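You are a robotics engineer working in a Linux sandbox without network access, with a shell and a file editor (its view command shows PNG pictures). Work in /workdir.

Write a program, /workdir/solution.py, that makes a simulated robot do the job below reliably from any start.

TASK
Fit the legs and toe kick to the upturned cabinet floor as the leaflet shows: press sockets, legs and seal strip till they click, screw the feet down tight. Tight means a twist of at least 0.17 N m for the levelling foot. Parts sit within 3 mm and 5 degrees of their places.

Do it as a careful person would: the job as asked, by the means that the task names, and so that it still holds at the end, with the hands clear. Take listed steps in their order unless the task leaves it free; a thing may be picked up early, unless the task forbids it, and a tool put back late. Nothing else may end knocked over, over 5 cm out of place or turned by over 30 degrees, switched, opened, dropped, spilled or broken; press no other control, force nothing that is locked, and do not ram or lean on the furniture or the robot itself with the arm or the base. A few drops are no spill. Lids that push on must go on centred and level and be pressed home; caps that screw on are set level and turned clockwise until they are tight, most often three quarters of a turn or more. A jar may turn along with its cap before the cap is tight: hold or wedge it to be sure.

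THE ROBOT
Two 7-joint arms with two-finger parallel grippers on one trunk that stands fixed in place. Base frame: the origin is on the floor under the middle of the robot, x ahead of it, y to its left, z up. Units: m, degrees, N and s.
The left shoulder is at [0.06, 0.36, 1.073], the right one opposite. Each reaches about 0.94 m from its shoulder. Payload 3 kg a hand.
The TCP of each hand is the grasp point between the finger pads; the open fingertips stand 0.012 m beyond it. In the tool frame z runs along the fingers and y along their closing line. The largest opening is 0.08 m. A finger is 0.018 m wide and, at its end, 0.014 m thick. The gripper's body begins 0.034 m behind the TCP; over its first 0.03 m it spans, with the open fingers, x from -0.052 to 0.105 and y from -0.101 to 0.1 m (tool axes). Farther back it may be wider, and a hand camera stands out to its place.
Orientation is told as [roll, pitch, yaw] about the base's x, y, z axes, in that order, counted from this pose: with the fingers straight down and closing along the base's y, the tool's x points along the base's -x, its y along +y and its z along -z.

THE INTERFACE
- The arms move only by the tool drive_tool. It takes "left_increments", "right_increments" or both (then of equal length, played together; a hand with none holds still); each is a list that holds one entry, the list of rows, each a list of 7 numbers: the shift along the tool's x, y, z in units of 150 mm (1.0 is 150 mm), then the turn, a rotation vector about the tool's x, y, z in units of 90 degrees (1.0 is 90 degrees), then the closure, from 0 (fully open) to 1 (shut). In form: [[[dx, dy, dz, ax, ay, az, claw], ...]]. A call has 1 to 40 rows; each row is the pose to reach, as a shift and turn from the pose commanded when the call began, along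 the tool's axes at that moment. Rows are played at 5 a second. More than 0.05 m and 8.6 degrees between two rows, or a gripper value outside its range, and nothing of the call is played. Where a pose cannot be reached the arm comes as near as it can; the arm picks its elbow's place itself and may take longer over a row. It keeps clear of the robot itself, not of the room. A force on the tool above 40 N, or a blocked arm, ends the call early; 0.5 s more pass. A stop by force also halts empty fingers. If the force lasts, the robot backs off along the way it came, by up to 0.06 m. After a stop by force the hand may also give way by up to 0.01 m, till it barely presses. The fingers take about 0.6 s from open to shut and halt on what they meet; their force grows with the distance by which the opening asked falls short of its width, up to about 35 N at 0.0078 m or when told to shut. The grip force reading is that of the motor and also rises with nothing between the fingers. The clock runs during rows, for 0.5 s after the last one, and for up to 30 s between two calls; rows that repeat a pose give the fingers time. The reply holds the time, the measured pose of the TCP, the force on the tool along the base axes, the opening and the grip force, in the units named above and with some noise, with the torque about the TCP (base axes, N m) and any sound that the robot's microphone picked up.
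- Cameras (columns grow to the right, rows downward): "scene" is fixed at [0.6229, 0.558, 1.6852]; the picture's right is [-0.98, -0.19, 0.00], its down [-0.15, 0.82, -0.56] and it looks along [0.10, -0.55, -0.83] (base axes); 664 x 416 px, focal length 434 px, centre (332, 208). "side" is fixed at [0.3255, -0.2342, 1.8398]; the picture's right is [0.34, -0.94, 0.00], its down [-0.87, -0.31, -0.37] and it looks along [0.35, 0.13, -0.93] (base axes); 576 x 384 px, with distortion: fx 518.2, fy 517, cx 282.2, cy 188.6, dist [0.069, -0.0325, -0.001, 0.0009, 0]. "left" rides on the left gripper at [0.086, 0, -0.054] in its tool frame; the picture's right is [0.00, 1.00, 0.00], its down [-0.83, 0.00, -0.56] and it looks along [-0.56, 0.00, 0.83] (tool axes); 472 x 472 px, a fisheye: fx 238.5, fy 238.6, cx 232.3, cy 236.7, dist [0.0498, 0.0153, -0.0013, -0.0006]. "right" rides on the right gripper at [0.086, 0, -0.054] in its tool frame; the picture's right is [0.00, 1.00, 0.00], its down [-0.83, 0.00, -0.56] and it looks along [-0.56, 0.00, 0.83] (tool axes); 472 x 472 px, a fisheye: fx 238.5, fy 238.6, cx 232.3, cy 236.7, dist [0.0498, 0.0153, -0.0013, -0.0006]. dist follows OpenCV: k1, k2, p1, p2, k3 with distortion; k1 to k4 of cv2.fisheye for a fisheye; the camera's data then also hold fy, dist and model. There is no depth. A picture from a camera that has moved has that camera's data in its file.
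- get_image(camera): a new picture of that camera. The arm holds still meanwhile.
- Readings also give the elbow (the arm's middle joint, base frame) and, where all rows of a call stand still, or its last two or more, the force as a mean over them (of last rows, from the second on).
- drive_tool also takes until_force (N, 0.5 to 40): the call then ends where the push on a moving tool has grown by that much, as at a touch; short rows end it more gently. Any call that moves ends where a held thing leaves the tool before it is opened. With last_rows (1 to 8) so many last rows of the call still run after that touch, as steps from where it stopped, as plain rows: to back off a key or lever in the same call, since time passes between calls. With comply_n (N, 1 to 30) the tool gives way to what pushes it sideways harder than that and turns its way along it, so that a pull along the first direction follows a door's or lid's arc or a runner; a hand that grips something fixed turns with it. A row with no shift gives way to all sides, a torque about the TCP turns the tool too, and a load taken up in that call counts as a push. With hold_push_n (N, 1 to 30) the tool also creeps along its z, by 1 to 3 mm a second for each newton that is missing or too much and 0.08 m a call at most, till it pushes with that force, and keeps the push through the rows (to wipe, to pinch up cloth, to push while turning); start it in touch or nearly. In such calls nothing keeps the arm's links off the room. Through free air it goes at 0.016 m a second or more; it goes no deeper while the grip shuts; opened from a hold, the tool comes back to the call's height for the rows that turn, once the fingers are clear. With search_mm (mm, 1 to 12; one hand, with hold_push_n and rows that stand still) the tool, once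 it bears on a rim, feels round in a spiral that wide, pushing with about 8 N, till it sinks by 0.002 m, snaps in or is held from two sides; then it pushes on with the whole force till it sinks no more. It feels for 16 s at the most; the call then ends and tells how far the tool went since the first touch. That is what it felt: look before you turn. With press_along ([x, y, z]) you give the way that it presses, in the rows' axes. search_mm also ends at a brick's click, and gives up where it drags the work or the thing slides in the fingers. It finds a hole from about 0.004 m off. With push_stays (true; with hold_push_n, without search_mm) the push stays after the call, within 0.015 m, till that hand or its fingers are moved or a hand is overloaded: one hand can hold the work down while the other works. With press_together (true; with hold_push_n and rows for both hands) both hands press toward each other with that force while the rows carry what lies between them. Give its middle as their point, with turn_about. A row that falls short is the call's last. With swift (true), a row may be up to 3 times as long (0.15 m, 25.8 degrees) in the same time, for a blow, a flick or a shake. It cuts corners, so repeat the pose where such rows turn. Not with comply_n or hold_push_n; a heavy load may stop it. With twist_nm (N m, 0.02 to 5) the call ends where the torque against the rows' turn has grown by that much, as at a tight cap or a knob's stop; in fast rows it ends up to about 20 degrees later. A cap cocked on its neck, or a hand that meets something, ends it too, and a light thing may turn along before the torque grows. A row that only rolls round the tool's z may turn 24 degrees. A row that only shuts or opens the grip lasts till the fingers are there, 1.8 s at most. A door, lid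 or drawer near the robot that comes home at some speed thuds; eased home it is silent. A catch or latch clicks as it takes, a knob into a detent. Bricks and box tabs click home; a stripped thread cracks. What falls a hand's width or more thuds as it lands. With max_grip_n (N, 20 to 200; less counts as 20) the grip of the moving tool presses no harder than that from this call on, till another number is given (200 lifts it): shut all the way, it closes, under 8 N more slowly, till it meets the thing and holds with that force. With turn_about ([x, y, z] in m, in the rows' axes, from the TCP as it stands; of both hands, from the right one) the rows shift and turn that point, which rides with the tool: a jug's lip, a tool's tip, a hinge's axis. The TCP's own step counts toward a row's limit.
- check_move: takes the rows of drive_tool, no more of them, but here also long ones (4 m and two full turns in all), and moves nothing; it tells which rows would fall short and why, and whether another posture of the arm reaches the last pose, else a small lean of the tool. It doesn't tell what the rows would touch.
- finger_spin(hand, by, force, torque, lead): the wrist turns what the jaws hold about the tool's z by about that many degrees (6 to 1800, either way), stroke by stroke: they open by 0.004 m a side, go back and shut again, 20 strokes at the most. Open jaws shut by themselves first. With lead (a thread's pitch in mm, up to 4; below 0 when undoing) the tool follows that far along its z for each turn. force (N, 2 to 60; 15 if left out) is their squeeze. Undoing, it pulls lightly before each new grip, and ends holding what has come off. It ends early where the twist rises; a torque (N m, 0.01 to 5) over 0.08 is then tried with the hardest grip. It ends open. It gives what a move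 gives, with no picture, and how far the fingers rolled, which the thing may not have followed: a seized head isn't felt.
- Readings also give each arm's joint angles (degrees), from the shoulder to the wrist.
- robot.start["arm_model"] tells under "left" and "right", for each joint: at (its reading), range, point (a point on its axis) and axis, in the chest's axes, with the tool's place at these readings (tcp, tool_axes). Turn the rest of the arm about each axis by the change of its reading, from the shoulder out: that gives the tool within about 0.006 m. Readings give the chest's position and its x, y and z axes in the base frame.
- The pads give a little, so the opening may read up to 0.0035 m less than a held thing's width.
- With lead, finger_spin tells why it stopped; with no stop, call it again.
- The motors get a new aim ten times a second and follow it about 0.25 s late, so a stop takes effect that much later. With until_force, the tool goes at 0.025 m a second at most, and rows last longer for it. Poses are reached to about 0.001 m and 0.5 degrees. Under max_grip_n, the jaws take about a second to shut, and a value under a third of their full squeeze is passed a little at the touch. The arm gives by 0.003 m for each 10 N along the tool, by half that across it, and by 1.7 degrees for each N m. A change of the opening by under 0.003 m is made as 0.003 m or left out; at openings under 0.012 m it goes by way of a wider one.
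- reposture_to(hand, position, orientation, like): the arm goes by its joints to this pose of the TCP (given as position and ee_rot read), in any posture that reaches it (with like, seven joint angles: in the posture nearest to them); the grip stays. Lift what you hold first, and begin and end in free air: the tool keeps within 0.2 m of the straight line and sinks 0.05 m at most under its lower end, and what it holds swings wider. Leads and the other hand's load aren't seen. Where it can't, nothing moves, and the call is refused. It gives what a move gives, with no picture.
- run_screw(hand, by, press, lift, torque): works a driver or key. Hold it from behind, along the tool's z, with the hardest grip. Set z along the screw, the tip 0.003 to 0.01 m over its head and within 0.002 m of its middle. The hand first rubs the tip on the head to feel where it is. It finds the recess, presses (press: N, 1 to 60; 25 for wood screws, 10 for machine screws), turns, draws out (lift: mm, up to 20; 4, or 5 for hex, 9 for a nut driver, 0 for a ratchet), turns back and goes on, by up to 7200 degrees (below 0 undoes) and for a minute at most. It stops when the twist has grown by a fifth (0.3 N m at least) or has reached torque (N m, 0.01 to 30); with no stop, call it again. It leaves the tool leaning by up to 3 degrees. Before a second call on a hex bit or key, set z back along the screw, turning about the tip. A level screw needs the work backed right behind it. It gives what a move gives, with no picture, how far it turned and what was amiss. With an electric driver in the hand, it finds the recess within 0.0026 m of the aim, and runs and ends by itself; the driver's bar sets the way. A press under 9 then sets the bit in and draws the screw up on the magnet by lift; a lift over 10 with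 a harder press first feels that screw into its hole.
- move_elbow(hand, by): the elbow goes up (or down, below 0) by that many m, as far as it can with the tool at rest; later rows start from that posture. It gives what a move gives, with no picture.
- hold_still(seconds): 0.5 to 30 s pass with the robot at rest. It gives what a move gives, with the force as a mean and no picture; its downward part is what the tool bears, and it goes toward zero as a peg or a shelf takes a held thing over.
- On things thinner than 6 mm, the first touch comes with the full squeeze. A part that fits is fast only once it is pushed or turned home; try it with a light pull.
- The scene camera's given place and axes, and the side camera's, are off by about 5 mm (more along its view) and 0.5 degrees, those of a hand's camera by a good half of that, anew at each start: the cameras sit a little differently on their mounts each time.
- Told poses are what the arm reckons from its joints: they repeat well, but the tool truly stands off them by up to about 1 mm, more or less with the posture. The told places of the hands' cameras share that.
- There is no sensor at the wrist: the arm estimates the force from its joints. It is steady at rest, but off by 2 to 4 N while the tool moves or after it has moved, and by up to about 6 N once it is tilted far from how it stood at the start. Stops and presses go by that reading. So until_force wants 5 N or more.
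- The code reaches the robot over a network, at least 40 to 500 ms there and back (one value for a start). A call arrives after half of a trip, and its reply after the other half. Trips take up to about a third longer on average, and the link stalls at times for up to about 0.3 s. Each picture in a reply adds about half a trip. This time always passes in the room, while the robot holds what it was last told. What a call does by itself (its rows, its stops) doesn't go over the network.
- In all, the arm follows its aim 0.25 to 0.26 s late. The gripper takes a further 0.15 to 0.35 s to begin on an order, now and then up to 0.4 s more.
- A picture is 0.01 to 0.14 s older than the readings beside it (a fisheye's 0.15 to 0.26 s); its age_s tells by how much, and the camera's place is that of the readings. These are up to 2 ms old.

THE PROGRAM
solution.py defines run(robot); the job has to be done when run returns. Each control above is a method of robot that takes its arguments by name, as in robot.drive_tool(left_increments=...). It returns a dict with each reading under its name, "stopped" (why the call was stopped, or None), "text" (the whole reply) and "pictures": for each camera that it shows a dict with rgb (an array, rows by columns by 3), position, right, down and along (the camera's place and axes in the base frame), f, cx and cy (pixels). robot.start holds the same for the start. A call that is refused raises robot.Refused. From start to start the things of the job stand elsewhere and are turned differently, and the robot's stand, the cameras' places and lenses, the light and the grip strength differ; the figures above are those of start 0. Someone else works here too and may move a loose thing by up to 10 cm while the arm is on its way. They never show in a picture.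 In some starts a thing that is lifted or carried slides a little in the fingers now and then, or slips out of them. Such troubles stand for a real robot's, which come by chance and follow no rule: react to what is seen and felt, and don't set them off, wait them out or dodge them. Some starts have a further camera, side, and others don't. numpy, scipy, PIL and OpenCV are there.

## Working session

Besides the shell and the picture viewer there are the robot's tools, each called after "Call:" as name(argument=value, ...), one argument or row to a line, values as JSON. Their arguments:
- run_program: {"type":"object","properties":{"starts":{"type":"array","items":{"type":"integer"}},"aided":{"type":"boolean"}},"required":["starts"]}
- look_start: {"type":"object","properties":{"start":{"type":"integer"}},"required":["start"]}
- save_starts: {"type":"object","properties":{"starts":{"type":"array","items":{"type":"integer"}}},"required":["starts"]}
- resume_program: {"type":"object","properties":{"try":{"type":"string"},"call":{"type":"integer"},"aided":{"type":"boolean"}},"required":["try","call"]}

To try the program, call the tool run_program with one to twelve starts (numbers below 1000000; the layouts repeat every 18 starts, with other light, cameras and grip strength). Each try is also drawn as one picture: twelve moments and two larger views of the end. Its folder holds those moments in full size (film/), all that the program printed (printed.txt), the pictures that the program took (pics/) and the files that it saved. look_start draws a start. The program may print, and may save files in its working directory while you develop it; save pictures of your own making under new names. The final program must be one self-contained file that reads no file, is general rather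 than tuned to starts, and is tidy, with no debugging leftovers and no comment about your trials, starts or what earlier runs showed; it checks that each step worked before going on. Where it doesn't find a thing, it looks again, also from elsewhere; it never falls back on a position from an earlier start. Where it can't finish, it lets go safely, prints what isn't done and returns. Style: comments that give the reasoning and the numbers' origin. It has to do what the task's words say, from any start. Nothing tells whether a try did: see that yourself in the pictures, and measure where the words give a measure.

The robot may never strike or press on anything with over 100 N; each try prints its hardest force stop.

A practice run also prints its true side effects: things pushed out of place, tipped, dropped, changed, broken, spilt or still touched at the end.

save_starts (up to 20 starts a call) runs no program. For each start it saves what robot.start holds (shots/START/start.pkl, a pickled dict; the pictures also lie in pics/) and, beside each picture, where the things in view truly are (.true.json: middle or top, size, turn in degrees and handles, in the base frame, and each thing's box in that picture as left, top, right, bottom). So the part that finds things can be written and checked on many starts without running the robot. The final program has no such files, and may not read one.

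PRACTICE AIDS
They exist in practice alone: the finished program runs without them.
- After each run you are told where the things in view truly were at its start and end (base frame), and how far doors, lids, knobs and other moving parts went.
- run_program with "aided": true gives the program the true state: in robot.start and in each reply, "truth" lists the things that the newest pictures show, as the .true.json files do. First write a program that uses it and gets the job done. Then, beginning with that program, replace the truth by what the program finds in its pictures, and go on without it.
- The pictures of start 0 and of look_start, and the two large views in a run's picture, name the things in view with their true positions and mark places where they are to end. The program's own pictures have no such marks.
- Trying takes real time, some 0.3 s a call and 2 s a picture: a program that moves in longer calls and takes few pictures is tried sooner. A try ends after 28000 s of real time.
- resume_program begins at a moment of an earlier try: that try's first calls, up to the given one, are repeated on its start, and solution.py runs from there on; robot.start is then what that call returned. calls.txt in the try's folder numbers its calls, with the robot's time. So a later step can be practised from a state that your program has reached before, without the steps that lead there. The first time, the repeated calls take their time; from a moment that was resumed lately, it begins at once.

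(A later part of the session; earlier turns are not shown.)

```bash
cd /workdir/dev; cat src/35*; cat src/40*
```

```text
class Bench:
    """The bench top: its height, its front, back and right edges, and the panel lying on it."""

    def __init__(self, panel, views):
        self.panel, self.height = panel, panel[2, 3] - 18 * MM
        points = grid(place(panel) - 0.7, place(panel) + 0.7, self.height, 5 * MM)
        brown = np.any([(sample(view.warm, view.pixels(points)) > -0.17) & view.shows(points)
                        for view in views], axis=0).astype(np.uint8)
        brown = cv2.morphologyEx(brown, cv2.MORPH_OPEN, np.ones((5, 5)))    # drops the floor's print
        rows, columns = (np.flatnonzero(count > 0.25 * count.max())
                         for count in (brown.sum(1), brown.sum(0)))
        self.low, self.high = points[rows[0], columns[0], :2], points[rows[-1], columns[-1], :2]

    def on_panel(self, points, margin=0.0):
        local = apply(inverse(self.panel), points)[..., :2]
        return (abs(local) < PANEL[0].corners.max(0)[:2] + margin).all(-1)

    def holds(self, points, margin=0.0):
        return ((points[..., :2] > self.low + margin) & (points[..., :2] < self.high - margin)).all(-1)

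    def foreground(self, view, points):
        """+1 where a thing hides the bench or the panel, -1 where none does, 0 if unknown."""
        pixels = view.pixels(points)
        warm, bright = sample(view.warm, pixels), sample(view.bright, pixels)
        seen = view.shows(points) & self.holds(view.onto(points, self.height))
        thing = ramp(warm, -0.12, -0.32)
        over = seen & self.on_panel(view.onto(points, self.panel[2, 3]))
        if over.sum() > 100:    # the panel is white: things on it are darker or bluer
            darker = ramp(bright / np.percentile(bright[over], 70), 0.55, 0.35)
            bluer = ramp(warm - np.median(warm[over]), -0.10, -0.18)
            thing = np.where(over, np.maximum(darker, bluer), thing)
        return (2 * thing - 1) * seen


def candidates(view, model, area, bench):
    """Rough poses at which the model's silhouette is filled and the band round it is not."""
    long = model.radius > 0.1
    pitch, step = (3.5 * MM, 3) if long else (2 * MM, 15)
    tile = 40       # cells; a silhouette changes little within a tile
    half = int(model.radius * 1.45 / pitch) + 8
    level = model.centre[2]
    points = grid(area[0] - half * pitch, area[1] + (half + tile) * pitch, level, pitch)
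    if model.kind is BOARD:
        image = (2 * sample(view.green, view.pixels(points)) - 1) * view.shows(points)
    else:
        image = bench.foreground(view, points)
    image = image.astype(np.float32)
    period = 180 if long else (model.kind.period or step) if abs(model.pose[2, 2]) > 0.9 else 360
    band = cv2.getStructuringElement(cv2.MORPH_ELLIPSE, (7, 7))
    cells = np.indices((2 * half + 1, 2 * half + 1)).transpose(1, 2, 0)
    found = []
    for i, j in itertools.product(*(range(0, int(n) + 1, tile) for n in (area[1] - area[0]) / pitch)):
        patch = image[i:i + tile + 2 * half, j:j + tile + 2 * half]
        if (patch[half - 6:6 - half, half - 6:6 - half] > 0.5).sum() < 20:
            continue
        middle = points[i + half + tile // 2, j + half + tile // 2] * [1, 1, 0]
        scores, poses = [], []
        for yaw in range(0, period, step):
            poses.append(shift(middle) @ spin(Z, yaw) @ model.pose)
            inside = np.zeros(cells.shape[:2], np.uint8)
            for solid in model.solids[:2]:
                flat = (view.onto(apply(poses[-1], solid.corners), level) - middle) / pitch + half
                hull = cv2.convexHull((flat[:, 1::-1] * 8).round().astype(np.int32))
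                cv2.fillConvexPoly(inside, hull, 1, shift=3)
            around, inside = cv2.dilate(inside, band) - inside, cv2.erode(inside, band[2:5, 2:5])
            if long and inside.any():   # only the ends tell where it lies along its length
                along = abs((cells - cells[inside > 0].mean(0)) @ spin(Z, yaw)[:2, 0])
                ends = 1 + 4 * (along > along[inside > 0].max() - 3)
                inside, around = inside * ends, around * ends
            template = inside / max(inside.sum(), 1) - 0.7 * around / max(around.sum(), 1)
            scores.append(cv2.matchTemplate(patch, template.astype(np.float32), cv2.TM_CCORR))
        best, turn = np.max(scores, 0), np.argmax(scores, 0)
        for a, b in zip(*np.nonzero((best >= cv2.dilate(best, np.ones((11, 11)))) & (best > 0.9))):
            offset = np.array([a - tile // 2, b - tile // 2, 0]) * pitch
            found.append((best[a, b], model.at(shift(offset) @ poses[turn[a, b]])))
    kept = []
    for _, thing in sorted(found, key=lambda entry: -entry[0]):
        if all(norm(thing.centre - other.centre) > 0.015 for other in kept):
            kept.append(thing)
    return kept


def lookalikes(thing):
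    """The thing, and the same turned end for end where a silhouette hardly tells them apart."""
    if thing.kind not in (LEG, BOARD):
        return [thing]
    middle = apply(thing.pose, thing.solids[0].centre if thing.kind is BOARD else thing.local_centre)
    return [thing, thing.at(spin(Z, 180, middle) @ thing.pose)]


def shade_fits(view, thing, others):
    """Whether the thing's pixels have its kind's colour: not the bench's, and black or grey."""
    core = thing.core()
    core = core[view.shows(core, others)]
    if len(core) < 10:
        return False
    share = np.median(sample(view.bright, view.pixels(core)))
    green, warm = sample(view.green, view.pixels(core)).mean(), sample(view.warm, view.pixels(core))
    return (thing.kind.shade[0] <= share <= thing.kind.shade[1]
            and np.percentile(warm, 70) < -0.22 and (thing.kind is not LEG or np.median(warm) < -0.53)
            and (green > 0.5) == (thing.kind is BOARD))


def judge(views, thing, others):
    """The thing as the best view measures it, and how well the views bear it out (0 to 1)."""
    fits = []
    for view in views:
        if view.shows(apply(thing.pose, thing.solids[0].corners), others).mean() > 0.2:
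            fitted, fit = fit_resting([view], thing, others)
            if fit.seen > 0.4 and shade_fits(view, fitted, others):
                pinned = fit.spread[:2].max() < 1.5 * MM    # a long part's end is among the edges
                fits.append((fit.seen ** 3 / norm(thing.centre - view.eye) ** 2, pinned,
                             fit.support, fitted))
    if not any(pinned for _, pinned, _, _ in fits):
        return thing, 0.0
    weights, pinned, supports, things = zip(*fits)
    best = np.argmax(np.prod([weights, pinned, supports], axis=0))
    return things[best], np.average(supports, weights=weights)


def overlap(a, b):
    """Whether the two would fill the same space."""
    return (norm(a.centre - b.centre) < a.radius + b.radius
            and min(a.gap(b.core(), 0), b.gap(a.core(), 0)) < -MM)


def find_parts(views, models, area, bench, known):
    """All things like the models within the area (two corners) that are not among the known."""
    found = []
    # Tall things first, since they hide the others.
    for group in ([m for m in models if m.kind is BOARD], [m for m in models if m.kind is not BOARD]):
        before, rough = known + found, []
        for model, view in itertools.product(group, views):
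            free = [thing for thing in candidates(view, model, area, bench)
                    if bench.holds(thing.centre, -0.01) and shade_fits(view, thing, before)
                    and not any(overlap(thing, other) for other in before)]
            for thing in free[:3 if model.radius > 0.1 else 8]:
                rough += lookalikes(fit_resting([view], thing, before)[0])
        judged = [judge(views, thing, before) for thing in rough]
        for thing, support in sorted(judged, key=lambda entry: -entry[1]):
            if support > 0.55 and not any(overlap(thing, other) for other in known + found):
                thing.support = support
                found.append(thing)
    return found


def find_leaflet(views, bench):
    """The leaflet's stand, from the white patch that it makes on the bench behind the panel."""
    best, best_support = None, 0.3
    for behind, aside in itertools.product((0.14, 0.16, 0.18), np.arange(-0.06, 0.121, 0.02)):
        stand = Thing(LEAFLET, bench.panel @ shift([behind, aside, -18 * MM]))
        fit = Fit(views, [stand], [0.02, 0.02, 0, 0, 0, 1], shift(stand.centre), windows=(12, 8, 4, 3))
        if fit.support > best_support:
            best, best_support = stand.at(fit.motion @ stand.pose), fit.support
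    if best: best.support = best_support
    return best


def find_clutter(views, bench, known):
    """Points filling whatever else stands on the bench: no view sees bare bench through them."""
    levels, below = [], True
    for height in (8, 16, 30, 45, 60):
        points = grid(bench.low, bench.high, bench.height + height * MM, 6 * MM)
        votes = np.array([bench.foreground(view, points) for view in views])
        for view, vote in zip(views, votes):
            for thing in known:
                hidden = vote > 0
                vote[hidden] = np.where(thing.entry(view.eye, points[hidden], 8 * MM) < 9, -1, 1)
        filled = below & (votes >= 0).all(0) & ((votes > 0).sum(0) >= 2)
        below = cv2.morphologyEx(filled.astype(np.uint8), cv2.MORPH_OPEN, np.ones((2, 2))) > 0
        levels.append(points[below])
    return np.concatenate(levels)


# ---------------------------------------------------------------------------------------------
# Moving an arm.
# ---------------------------------------------------------------------------------------------
class Trouble(Exception):
    """A step went wrong in a way that a new look and another attempt may mend."""


DOWN = np.diag([-1.0, 1.0, -1.0, 1.0])      # the tool with its fingers straight down
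FINGERTIP = 12 * MM                         # beyond the TCP
PAD = 3.75 * MM                             # a pad's middle, beyond the TCP
OPEN = 0.08
FULL_STRETCH = 0.716                        # shoulder to wrist; a straight arm has 0.719


def tool(yaw, pitch=0, roll=0):
    return spin(Z, yaw) @ spin(Y, pitch) @ spin(X, roll) @ DOWN


def aimed(point, yaw, pitch, distance):
    """The tool pose whose camera has the point in the middle of its picture, that far away."""
    pose = tool(yaw, pitch)
    return shift(point - apply(pose @ CAMERA, distance * Z)) @ pose


def backed(pose, distance):
    return pose @ shift(-distance * Z)


def raised(pose, height):
    return shift(height * Z) @ pose


def lean_and_yaw(pose):
    """The tool's orientation as a turn about the vertical and then a lean (rotation vector)."""
    lean = swing(-Z, pose[:3, 2])
    return rotation_vector(lean), bearing(lean[:3, :3].T @ -pose[:3, 0])


def apart(a, b):
    """How far two poses are from each other, in metres and in degrees."""
    return norm(place(a) - place(b)), norm(rotation_vector(inverse(a) @ b))


class Arm:
    def __init__(self, robot, readings, name):
        self.robot, self.readings, self.name = robot, readings, name
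        self.side = 1 if name == 'left' else -1
        self.shoulder = np.array(readings['chest position']) + [0.06, 0.36 * self.side, 0]
        self.mount = np.zeros(6)        # where its camera truly sits, from the told pose
        self.drift = np.zeros(3)        # where this arm reads a point, from where the right one does
        self.held = None                # the part in the fingers, posed in the tool frame
        self.pinch = 0.0                # the opening at which it was gripped
        self.heard = ''
        self.aim, self.closure = self.pose, 1 - min(self.opening / OPEN, 1)

    def reading(self, name):
        return self.readings[f'{self.name}_{name}']

    @property
    def pose(self):
        return shift(self.reading('position') - self.drift) @ tool(*self.reading('ee_rot')[::-1])

    @property
    def opening(self):
        return self.reading('opening')

    @property
    def load(self):
        """The held part where it is in the room."""
        return self.held.at(self.pose @ self.held.pose)

    def mid_yaw(self, point):
        """The yaw at which the last joint is in the middle of its range of 164 degrees each way."""
        return bearing(point - self.shoulder) - 45 * self.side

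    def stretch(self, pose):
        """Shoulder to wrist; the wrist is 0.207 m behind the TCP and 0.088 m aside."""
        fingers = pose[..., :3, 2]
        wrist = pose[..., :3, 3] - 0.207 * fingers - self.shoulder
        return np.hypot(norm(np.cross(wrist, fingers)) - 0.088, (wrist * fingers).sum(-1))

    def strain(self, pose):
        """0 for an easy pose, more toward the arm's limits, infinite beyond."""
        stretch = self.stretch(pose)
        if stretch > FULL_STRETCH:
            return np.inf
        twist = abs(wrap(lean_and_yaw(pose)[1] - self.mid_yaw(place(pose))))
        if twist > 152:
            return np.inf
        return 25 * ramp(stretch, 0.68, FULL_STRETCH) ** 2 + 10 * ramp(twist, 110, 152) + twist / 60

    def within_reach(self, pose):
        """The pose, drawn toward the shoulder as far as it must be."""
        while self.stretch(pose) > 0.69:
            pose = shift(0.005 * unit(self.shoulder - place(pose)) * [1, 1, 0]) @ pose
        return pose

    def path(self, waypoints, pace=0.04, start=None):
        """Poses a row apart. The yaw always goes the way round that the last joint allows."""
        poses = []
        for a, b in itertools.pairwise([self.aim if start is None else start, *waypoints]):
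            ends = []
            for pose in (a, b):
                lean, yaw = lean_and_yaw(pose)
                mid = self.mid_yaw(place(pose))
                ends.append(np.r_[place(pose), lean, mid + wrap(yaw - mid)])
            change = ends[1] - ends[0]
            turn = np.hypot(norm(change[3:6]), change[6])
            count = int(max(norm(change[:3]) / pace, turn / 6.8)) + 1
            for row in np.linspace(*ends, count + 1)[1:]:
                poses.append(nudge(row[:6]) @ tool(row[6]))
        return poses

    def drive(self, poses, **options):
        """Plays the poses, in as many calls as it takes. Returns why it was stopped, or None."""
        while poses:
            steps = [inverse(self.aim) @ pose for pose in poses[:40]]
            turns = [rotation_vector(step) for step in steps]
            count = next((i for i, turn in enumerate(turns) if norm(turn) > 165), len(steps))
            rows = [[*(place(step) / 0.15).tolist(), *(turn / 90).tolist(), float(self.closure)]
                    for step, turn in zip(steps[:count], turns)]
            reply = self.robot.drive_tool(**{self.name + '_increments': [rows]}, **options)
            self.readings.update(reply)
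            self.heard += ' ' + str(reply.get('heard', ''))
            # Rows count from the commanded pose. The arm lands some 0.4 mm off it at random, so
            # it is tracked, and taken from the readings where the robot has changed it.
            goal, poses = poses[count - 1], poses[count:]
            error = inverse(goal) @ self.pose
            if reply['stopped'] or 'hold_push_n' in options or norm(place(error)) > 2 * MM:
                self.aim = self.pose
            else:
                self.aim = goal @ nudge(0.3 * np.r_[place(error), rotation_vector(error)])
            if self.held and self.opening < self.pinch / 3:
                name, self.held = self.held.kind.name, None
                raise Trouble(f'the {name} slipped out of the {self.name} hand')
            if reply['stopped']:
                return reply['stopped']
        return None

    def raise_elbow(self):
        """Left to itself the elbow wanders sideways, and the right one has a wall beside it.
        Joints 2 and 3 tell how far the arm's plane leans from the upright."""
        second, third = np.sin(np.radians(self.reading('joint angles')[1:3]))
        if abs(second * third) > np.sin(np.radians(15)):
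            self.readings.update(self.robot.move_elbow(hand=self.name, by=0.3))

    def move(self, *waypoints, pace=0.04):
        """Through free air, a few rows at a time so as to mind the elbow. The last pose is
        repeated, so that the arm stands still for a picture."""
        goal = waypoints[-1]
        poses, stopped = self.path(waypoints, pace) + [goal], None
        while poses and not stopped:
            self.raise_elbow()
            count = 6 if len(poses) > 8 else 8
            stopped, poses = self.drive(poses[:count]), poses[count:]
        if not stopped and 2 * MM < apart(self.pose, goal)[0] < 0.03:      # what was left of a push
            stopped = self.drive(self.path([goal]) + [goal])
        distance, turn = apart(self.pose, goal)
        if stopped or distance > 5 * MM or turn > 4:
            raise Trouble(f'the {self.name} arm did not get there ({stopped or "out of reach"})')

    def feel(self, *waypoints, pace=0.002, force=6):
        """Moves till there or till it touches something; returns how far short it stopped."""
        self.drive(self.path(waypoints, pace), until_force=force)
        return apart(self.pose, waypoints[-1])[0]

    def downward(self):
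        """The way to aim for a straight push down. A loaded arm gives so that its hand would skid
        outward; aiming a fifth toward the shoulder cancels that."""
        return unit(0.2 * unit((self.shoulder - place(self.aim)) * [1, 1, 0]) - Z)

    def press(self, poses, force, **options):
        """Plays the poses while pushing down. The push stays on afterward."""
        along = (self.downward() @ self.aim[:3, :3]).tolist()
        return self.drive(poses, hold_push_n=force, press_along=along, **options)

    def open(self, opening):
        self.held, self.closure = None, 1 - opening / OPEN
        self.drive([self.aim])

    def grip(self, held, force=200, square=True):
        """Shuts the jaws on a part. The pads give, so the opening reads up to 3.5 mm too little."""
        self.closure = 1
        self.drive([self.aim] * 2, max_grip_n=force)
        excess = self.opening / MM - held.kind.width
        if self.opening < 5 * MM or (square and not -4 < excess < 2.5):
            raise Trouble(f'the {self.name} hand did not get hold of the {held.kind.name}')
        self.held, self.pinch = held, self.opening

    def look(self):
        self.readings.update(self.robot.get_image(camera=self.name))
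        return View(self.readings['pictures'][self.name], self.mount, self.pose, self.opening)
```

```bash
cd /workdir/dev; cat src/50*; cat debug.py
```

```text
# ---------------------------------------------------------------------------------------------
# What stands where, and which hand poses that leaves free. Costs count in degrees of tilt.
# ---------------------------------------------------------------------------------------------
HOVER = 0.06            # a hand comes to a part from this far back along its fingers
PLAY = 14 * MM          # the jaws open this much wider than the part
LEAST_ROOM = 3 * MM
STEEPEST_PUSH = 22      # the arm gives unevenly, so a more tilted hand would push sideways


@dataclasses.dataclass(eq=False)
class Grasp:
    arm: Arm
    thing: Thing
    held: Thing         # the same in the tool frame
    cost: float = 0.0
    square: bool = True     # else the shutting jaws will shove or turn the part

    @property
    def pose(self):
        return self.thing.pose @ inverse(self.held.pose)

    @property
    def opening(self):
        return self.thing.kind.width * MM + PLAY if self.square else OPEN


def is_upright(thing):
    return thing.pose[2, 2] > 0.95


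def hand(pose, opening):
    return Thing(hand_solids(round(opening / MM)), pose)


def from_above(kind, yaw, pitch):
    """The part in the tool frame, gripped at its handle by a hand that is turned so."""
    return kind.at(inverse(shift(kind.handle * MM * Z) @ tool(yaw, pitch) @ shift(-PAD * Z)))


def headings(thing):
    """The yaws at which the jaws close squarely on a resting part."""
    if thing.kind in (BOARD, STRIP):
        return bearing(thing.pose[:, 0]) + np.array([0, 180])
    if abs(thing.pose[2, 2]) > 0.95:
        return bearing(thing.pose[:, 0]) + np.arange(0, 360, 15)
    return bearing(thing.pose[:, 2]) + np.array([0, 180])


def feasible(arm, thing, points, angles, offsets, costs, square):
    """Grasps from arrays of points on the part, the tool's yaw, pitch and roll, and the pads'
    offsets from the points. Only those that the arm reaches are kept, 3000 at the most."""
    poses = np.tile(DOWN, (len(angles), 1, 1))
    poses[:, :3, :3] = Rotation.from_euler('ZYX', angles, degrees=True).as_matrix() @ DOWN[:3, :3]
    poses[:, :3, 3] = points + np.einsum('nij,nj->ni', poses[:, :3, :3], offsets - PAD * Z)
    # The fingertips must stay off the ground, and off a socket's plate: the hand may go higher.
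    floor = thing.heights()[0] + (20 * MM if thing.kind is SOCKET and is_upright(thing) else 2 * MM)
    aside = (thing.kind.width * MM + PLAY if square else OPEN) / 2 + 14 * MM
    lifts = np.maximum(floor - poses[:, 2] @ [0, 0, FINGERTIP, 1] + abs(poses[:, 2, :2]) @ [9 * MM, aside], 0)
    poses[:, 2, 3] += lifts
    for i in np.flatnonzero((lifts < 6 * MM) & (arm.stretch(poses) < FULL_STRETCH))[:3000]:
        cost = costs[i] + arm.strain(poses[i]) + lifts[i] / MM
        if cost < np.inf:
            yield Grasp(arm, thing, thing.at(inverse(poses[i]) @ thing.pose), cost, square)


def square_grasps(arm, thing):
    """The ways to take a resting part without disturbing it."""
    lying_leg = thing.kind is LEG and not is_upright(thing)
    # A leg is taken near its plain end, which leaves room for the other hand.
    point = apply(thing.pose, (16 if lying_leg else thing.kind.handle) * MM * Z)
    angles = np.array(list(itertools.product(headings(thing), range(-40, 41, 5),
                                             (0, -10, 10) if lying_leg else (0,))))
    return feasible(arm, thing, point, angles, 0 * angles, abs(angles) @ [0, 1, 2], True)


def awkward_grasps(arm, thing):
    """Ways to get a far or cramped part out of its corner: anywhere along it, askew, with the
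    edges of the pads, or off centre between wide open jaws. Too many for a grid, so sampled."""
    middle, run, most_skew = thing.kind.handle * Z, 0 * Z, 8
    if thing.kind is LEG and not is_upright(thing):
        middle, run, most_skew = 31 * Z, 26 * Z, 55
    elif thing.kind in (BOARD, STRIP):
        run = 70 * X
    random, count = np.random.default_rng(0), 300000
    points = apply(thing.pose, (middle + random.uniform(-1, 1, (count, 1)) * run) * MM)
    angles = random.uniform(-1, 1, (count, 3)) * [most_skew, 50, 13]
    offsets = random.uniform(-1, 1, (count, 3)) * [5, OPEN / MM / 2 - thing.kind.width / 2 - 3, 4]
    costs = abs(angles) @ [1, 0.3, 1] + abs(offsets) @ [2, 1, 2]
    angles[:, 0] += random.choice(headings(thing), count)
    return feasible(arm, thing, points, angles, offsets * MM, costs, False)


class World:
    def __init__(self, bench, leaflet):
        self.bench, self.leaflet = bench, leaflet
        self.clutter = np.empty((0, 3))
        self.loose = []
        self.fitted = {}        # (kind, station): the part, posed in the panel's frame

    @property
    def panel(self):
        return self.bench.panel

    def assembly(self, keys=None):
        return [part.at(self.panel @ part.pose) for key, part in self.fitted.items()
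                if keys is None or key in keys]

    def fixtures(self):
        return [Thing(PANEL, self.panel), self.leaflet] + self.assembly()

    def lacking(self, kind):
        """How many parts of the kind are neither fitted nor known to lie somewhere."""
        return kind.count - [t.kind for t in self.loose + list(self.fitted.values())].count(kind)

    def seat(self, kind, station):
        """Where the part belongs. Toe kick and strip have no station."""
        if station is not None:
            return self.panel @ shift(STATIONS[station] + kind.seat * MM * Z)
        in_front = STATIONS[2:].mean(0) - CLIP_Y * MM * X
        return self.panel @ shift(in_front + kind.seat * MM * Z) @ spin(Z, -90)

    def review(self, views):
        """Measures anew the loose parts that the views show well; forgets those that are gone."""
        for thing in list(self.loose):
            others = [other for other in self.loose + self.fixtures() if other is not thing]
            clear = [view for view in views if norm(view.eye - thing.centre) < 0.33
                     and view.shows(thing.core(), others).mean() > 0.7]
            if clear:
                measured, support = judge(clear, thing, others)
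                thing.pose = measured.pose
                if support < 0.5:
                    self.loose.remove(thing)

    def cloud(self, without=None):
        """Points on everything that a hand could meet. The panel's lie 3 mm low, so that a part
        or a fingertip may come down on it."""
        parts = [thing for thing in self.loose + self.assembly() if thing is not without]
        return np.concatenate([self.clutter, self.leaflet.skin(8 * MM),
                               Thing(PANEL + CORNER_BLOCKS, raised(self.panel, -3 * MM)).skin(8 * MM)]
                              + [thing.skin(5 * MM) for thing in parts])

    def room(self, poses, opening, cloud, held=None, enough=0.012, least=LEAST_ROOM):
        """The least distance of the hand, and of what it holds, from anything, up to `enough`."""
        solids = hand_solids(round(opening / MM))
        whole, body = Thing(solids, np.eye(4)), Thing(solids[4:], np.eye(4))
        for pose in poses:
            corners = apply(pose, body.corners)
            # One wall stands at the bench's back edge, another 0.1 m beyond its right edge.
            enough = min(enough, corners[:, 2].min() - self.bench.height - 5 * MM,
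                         self.bench.high[0] - corners[:, 0].max(),
                         corners[:, 1].min() - self.bench.low[1] + 0.1)
            enough = whole.at(pose).gap(cloud, enough)
            if held:
                enough = held.at(pose @ held.pose).gap(cloud, enough)
            if enough < least:
                break
        return enough

    def crowding(self, pose, opening, cloud):
        """A cost for coming to the pose along the fingers and leaving upward; infinite if blocked."""
        way = [backed(pose, d) for d in (0, 0.015, 0.035, HOVER)] + [raised(pose, h) for h in (0.025, 0.05)]
        room = self.room(way, opening, cloud)
        return np.inf if room < LEAST_ROOM else 3 * (0.012 - room) / MM

    def hindrance(self, grasp, cloud):
        """The same for a grasp, whose hand must also clear the part itself."""
        own = hand(grasp.pose, grasp.opening).gap(grasp.thing.skin(3 * MM), 0.01)
        if own < (0.5 if grasp.square else 2.5) * MM:
            return np.inf
        return self.crowding(grasp.pose, grasp.opening, cloud)

    def seating(self, arm, held, station, cloud=None):
        """The cost and the tool's pose for fitting the held part, and for a foot the degrees that
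        it can be turned from there. Without a cloud, a quick lower bound that ignores obstacles."""
        kind, seat = held.kind, self.seat(held.kind, station)
        tilt = angle(held.pose[:3, 2], -Z)
        if tilt > (STEEPEST_PUSH if kind is not FOOT else 37):
            return np.inf, None, 0
        if cloud is None and not kind.period:
            return tilt, None, 0
        options = []
        for turn in range(0, -360, -(kind.period or 15)):       # clockwise
            pose = seat @ spin(Z, turn) @ inverse(held.pose)
            cost = tilt + arm.strain(pose) + arm.strain(raised(pose, 0.05))
            if cloud is not None and cost < np.inf:
                cost += self.crowding(pose, kind.width * MM + PLAY, cloud)
            options.append((cost, pose, 0))
        if kind is FOOT:
            free = [cost < np.inf for cost, _, _ in options] * 2 + [False]
            spans = [15 * (min(free.index(False, i) - i, 19) - 1) for i in range(len(options))]
            options = [(tilt + cost / 5 + 2000 / span if span >= 30 else np.inf, pose, span)
                       for (cost, pose, _), span in zip(options, spans)]
        return min(options, key=lambda option: option[0])

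    def passing(self, giver, taker, held, station, cloud):
        """The cost of handing the part over in the air, the giver's pose, and the taker's grasp."""
        kind, opening = held.kind, held.kind.width * MM + PLAY
        if held.pose[0, 2] > 0.5:       # the giver's camera is in the way
            return np.inf, None, None
        givers = hand(np.eye(4), opening).skin(6 * MM)
        # The taker's jaws close the same way as the giver's, or across them.
        yaws = bearing(held.pose[1, :3]) + np.arange(0, 360, 90)
        best = np.inf, None, None
        for pitch, yaw in itertools.product(sorted(range(-25, 26, 5), key=abs), yaws):
            taken = from_above(kind, yaw, pitch)
            relative = held.pose @ inverse(taken.pose)
            if abs(pitch) > best[0] or min(hand(backed(relative, d), opening).gap(givers, 0.01)
                                           for d in (0, 0.03, HOVER)) < 5 * MM:
                continue
            # The hands meet from left and right, leaning alike.
            across, up = unit(Z - relative[:3, 2]) * -giver.side, unit(-Z - relative[:3, 2])
            frame = np.eye(4)
            frame[:3, :3] = [np.cross(across, up), across, up]
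            for height in (0.13, 0.155, 0.18):
                meeting = place(self.panel) + [0, 0.06 * giver.side, height]
                pose = shift(meeting - apply(frame, held.centre)) @ frame
                takes = [backed(pose @ relative, d) for d in (0, HOVER)]
                cost = giver.strain(pose) + taker.strain(takes[0])
                if cost < best[0] and self.room([pose, backed(pose, HOVER), *takes], opening, cloud) > 0.01:
                    cost += self.seating(taker, taken, station, cloud)[0]
                    if cost < best[0]:
                        best = cost, pose, Grasp(taker, held.at(pose @ held.pose), taken)
                    break
        return best

    def spots(self, kind, near):
        """Flat, roomy places to lay a part on, the nearest to a point first."""
        radius = 0.045
        points = grid(self.bench.low, self.bench.high, self.bench.height, 0.02).reshape(-1, 3)
        points = points[self.bench.holds(points, radius + 0.02)]
        on_panel = self.bench.on_panel(points, -radius)
        on_panel &= norm(points[:, None, :2] - apply(self.panel, STATIONS)[:, :2]).min(1) > 0.065
        points[on_panel, 2] = self.panel[2, 3]
        points = points[(on_panel & (kind is SOCKET)) | ~self.bench.on_panel(points, radius + 0.02)]
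        cloud = self.cloud()
        standing = cloud[~self.bench.on_panel(cloud, 0.02) | (cloud[:, 2] > self.panel[2, 3])]
        room = cKDTree(standing[:, :2]).query(points[:, :2])[0]
        cost = norm((points - near)[:, :2]) + 3 * np.maximum(0.08 - room, 0)
        return [points[i] for i in np.argsort(cost) if room[i] > radius + 0.01]

    def layings(self, arm, held, spot, cloud):
        """Tool poses that set the held part down at the spot in its usual way, easiest first."""
        rest = held.kind.resting(0, spot[0], spot[1], 0, spot[2]).pose
        if held.kind is LEG:        # rolled about its axis till the fingers point down most
            rest = rest @ spin(Z, bearing(-rest[2, :3]) - bearing(held.pose[2, :3]))
        poses = [spin(Z, yaw, spot) @ rest @ inverse(held.pose) for yaw in range(0, 360, 15)]
        for pose in sorted(poses, key=arm.strain):
            laid = held.at(pose @ held.pose)
            if (pose[2, 2] < -0.6 and arm.strain(pose) < 20 and laid.gap(cloud, 0.01) > 2 * MM
                    and self.bench.holds(apply(laid.pose, laid.corners)).all()
                    and self.crowding(pose, min(arm.opening + PLAY, OPEN), cloud) < np.inf):
                yield pose


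# ======================= development only =======================
import pickle, time, traceback, sys, os
np.set_printoptions(precision=2, suppress=True, linewidth=200)
_LOG = open('log.txt', 'w', buffering=1); _S = {'call': 0, 'pic': 0, 'job': None, 'truth': None, 't': 0, 'depth': 0}
def log(*a): print(f"[{_S['call']:4d} {_S['t']:6.1f}]", *a, file=_LOG)
_print = print
def print(*a, **k):
    _print(*a, **k)
    if 'file' not in k: log('PRINT', *a)
def _pp(T):
    l, y = lean_and_yaw(T); return f"{place(T)*1000} lean {l[:2]} yaw {y:.1f}"
class _Robot:
    def __init__(s, r): s.r = r; s.start = r.start
    def __getattr__(s, name):
        def f(**k):
            r = getattr(s.r, name)(**k); _S['call'] += 1; _S['t'] = r.get('time_s', _S['t'])
            if r.get('truth'): _S['truth'] = r['truth']
            h = 'left' if 'left_increments' in k or k.get('hand') == 'left' else 'right'
            if name != 'get_image' and h + '_position' in r:
                n = len(k[h + '_increments'][0]) if h + '_increments' in k else 0
                o = {a: b for a, b in k.items() if 'increments' not in a and a != 'press_along'}
                extra = {a: b for a, b in r.items() if not a.startswith(('left', 'right', 'chest', 'time', 'text', 'stopped', 'pictures', 'truth'))}
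                log('    .', h[0], name if name != 'drive_tool' else n, o or '', np.array(r[h + '_position']) * 1000, r[h + '_ee_rot'], 'F', r[h + '_force'], 'T', r[h + '_wrist_torque'], 'o', r[h + '_opening'], r[h + '_finger_force'], 'J', np.array(r[h + '_joint angles']).round().astype(int), 'Ey', round(r[h + '_elbow'][1], 2), 'sw', round(np.degrees(np.arcsin(np.prod(np.sin(np.radians(r[h + '_joint angles'][1:3])))))), extra or '', ('STOP ' + r['stopped'][:110]) if r['stopped'] else '')
            return r
        return f
_look = Arm.look
def _newlook(self):
    v = _look(self); picture = self.readings['pictures'][self.name]; v.n = _S['pic']; _S['pic'] += 1
    w = _S['job'].world
    th = lambda t: (t.kind.name, t.pose)
    pickle.dump(dict(pic={k: x for k, x in picture.items()}, mount=self.mount, pose=self.pose, opening=self.opening, drift=self.drift, truth=_S['truth'], held=self.held and th(self.held), name=self.name, call=_S['call'],
                     loose=w and [th(t) for t in w.loose], fitted=w and [th(t) for t in w.assembly()], panel=w and w.panel), open(f'v{v.n:03d}.pkl', 'wb'))
    log('  look', v.n, self.name); return v
Arm.look = _newlook
_fit = Fit.__init__
def _newfit(self, views, things, doubt, axes, *a, **k):
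    _fit(self, views, things, doubt, axes, *a, **k)
    who = sys._getframe(1).f_code.co_name
    if who not in ('fit_resting', 'find_leaflet'):
        log('  fit', who, [v.n for v in views], len(things), 'step', self.step * [1e3, 1e3, 1e3, 1, 1, 1], 'spread', self.spread * [1e3, 1e3, 1e3, 1, 1, 1], f'seen {self.seen:.2f} sup {self.support:.2f}')
Fit.__init__ = _newfit
def _short(x):
    if isinstance(x, Arm): return x.name
    if isinstance(x, Kind): return x.name
    if isinstance(x, Grasp): return f'Grasp({x.arm.name} {x.thing.kind.name} {x.thing.centre*1000} {_pp(x.pose)} cost {x.cost:.0f})'
    if isinstance(x, np.ndarray) and x.shape == (4, 4): return _pp(x)
    if isinstance(x, (int, float, str, type(None))): return str(x)
    if isinstance(x, Thing): return f'{x.kind and x.kind.name}@{x.centre*1000}'
    return type(x).__name__
def _trace(cls, name, after=None):
    f = getattr(cls, name)
    def g(self, *a, **k):
        t = time.process_time(); log('>', name, *map(_short, a))
        r = f(self, *a, **k); dt = time.process_time() - t
        if r is not None or after or dt > 3: log('<', name, _short(r), f'{dt:.1f}s', after(self, *a) if after else '')
        return r
    setattr(cls, name, g)
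def _dump(job, *a):
    w = job.world
    pickle.dump(dict(low=w.bench.low, high=w.bench.high, panel=w.panel, leaflet=w.leaflet.pose, clutter=w.clutter, loose=[(t.kind.name, t.pose) for t in w.loose], mounts=[a.mount for a in job.arms], drift=job.left.drift), open('world.pkl', 'wb'))
    return f'panel {place(w.panel)*1000} {bearing(w.panel[:,0]):.2f} drift {job.left.drift*1000} bench {w.bench.low} {w.bench.high} clutter {len(w.clutter)} ' + ' | '.join(f'{_short(t)} {getattr(t,"support",0):.2f}' for t in w.loose)
for _n in TRACE: 
    if hasattr(Job, _n): _trace(Job, _n, {'set_up': _dump, 'check_hold': lambda j, arm, *a: f'{place(arm.held.pose)*1000} axis {arm.held.pose[:3,2]}', 'set_on': lambda j, arm, *a: f'z {arm.pose[2,3]*1000:.1f}'}.get(_n))
_K = {k.name: k for k in KINDS}
def _state(job):
    w = job.world; th = lambda t: t and (t.kind.name, t.pose)
    return dict(bench=dict(vars(w.bench)), leaflet=w.leaflet.pose, clutter=w.clutter, loose=[th(t) for t in w.loose], fitted={(k.name, st): t.pose for (k, st), t in w.fitted.items()},
                arms=[dict(mount=a.mount, drift=a.drift, held=th(a.held), pinch=a.pinch, aim=a.aim, closure=a.closure) for a in job.arms], last_seen=job.last_seen, pic=_S['pic'], call=_S['call'])
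def _restore(job, d):
    th = lambda t: t and _K[t[0]].at(t[1])
    b = Bench.__new__(Bench); vars(b).update(d['bench']); w = job.world = World(b, Thing(LEAFLET, d['leaflet']))
    w.clutter = d['clutter']; w.loose = [th(t) for t in d['loose']]; w.fitted = {(_K[k], st): _K[k].at(p) for (k, st), p in d['fitted'].items()}
    for a, e in zip(job.arms, d['arms']): vars(a).update(e); a.held = th(e['held'])
    job.last_seen = d['last_seen']; _S['pic'] = d['pic']; _S['call'] = d['call']
_advance = Job.advance
def _newadvance(self, kind, station):
    pickle.dump(_state(self), open(f"s{_S['call']}.pkl", 'wb')); log('ADVANCE', kind.name, station); return _advance(self, kind, station)
Job.advance = _newadvance
_init = Job.__init__
def _newinit(self, robot): _S['job'] = self; _init(self, robot)
Job.__init__ = _newinit
_run = run
def run(robot):
    t = time.process_time()
    try: _run(_Robot(robot))
    except Exception:
        log(traceback.format_exc()); _print(traceback.format_exc()[-600:])
    log('END cpu', time.process_time() - t)
```

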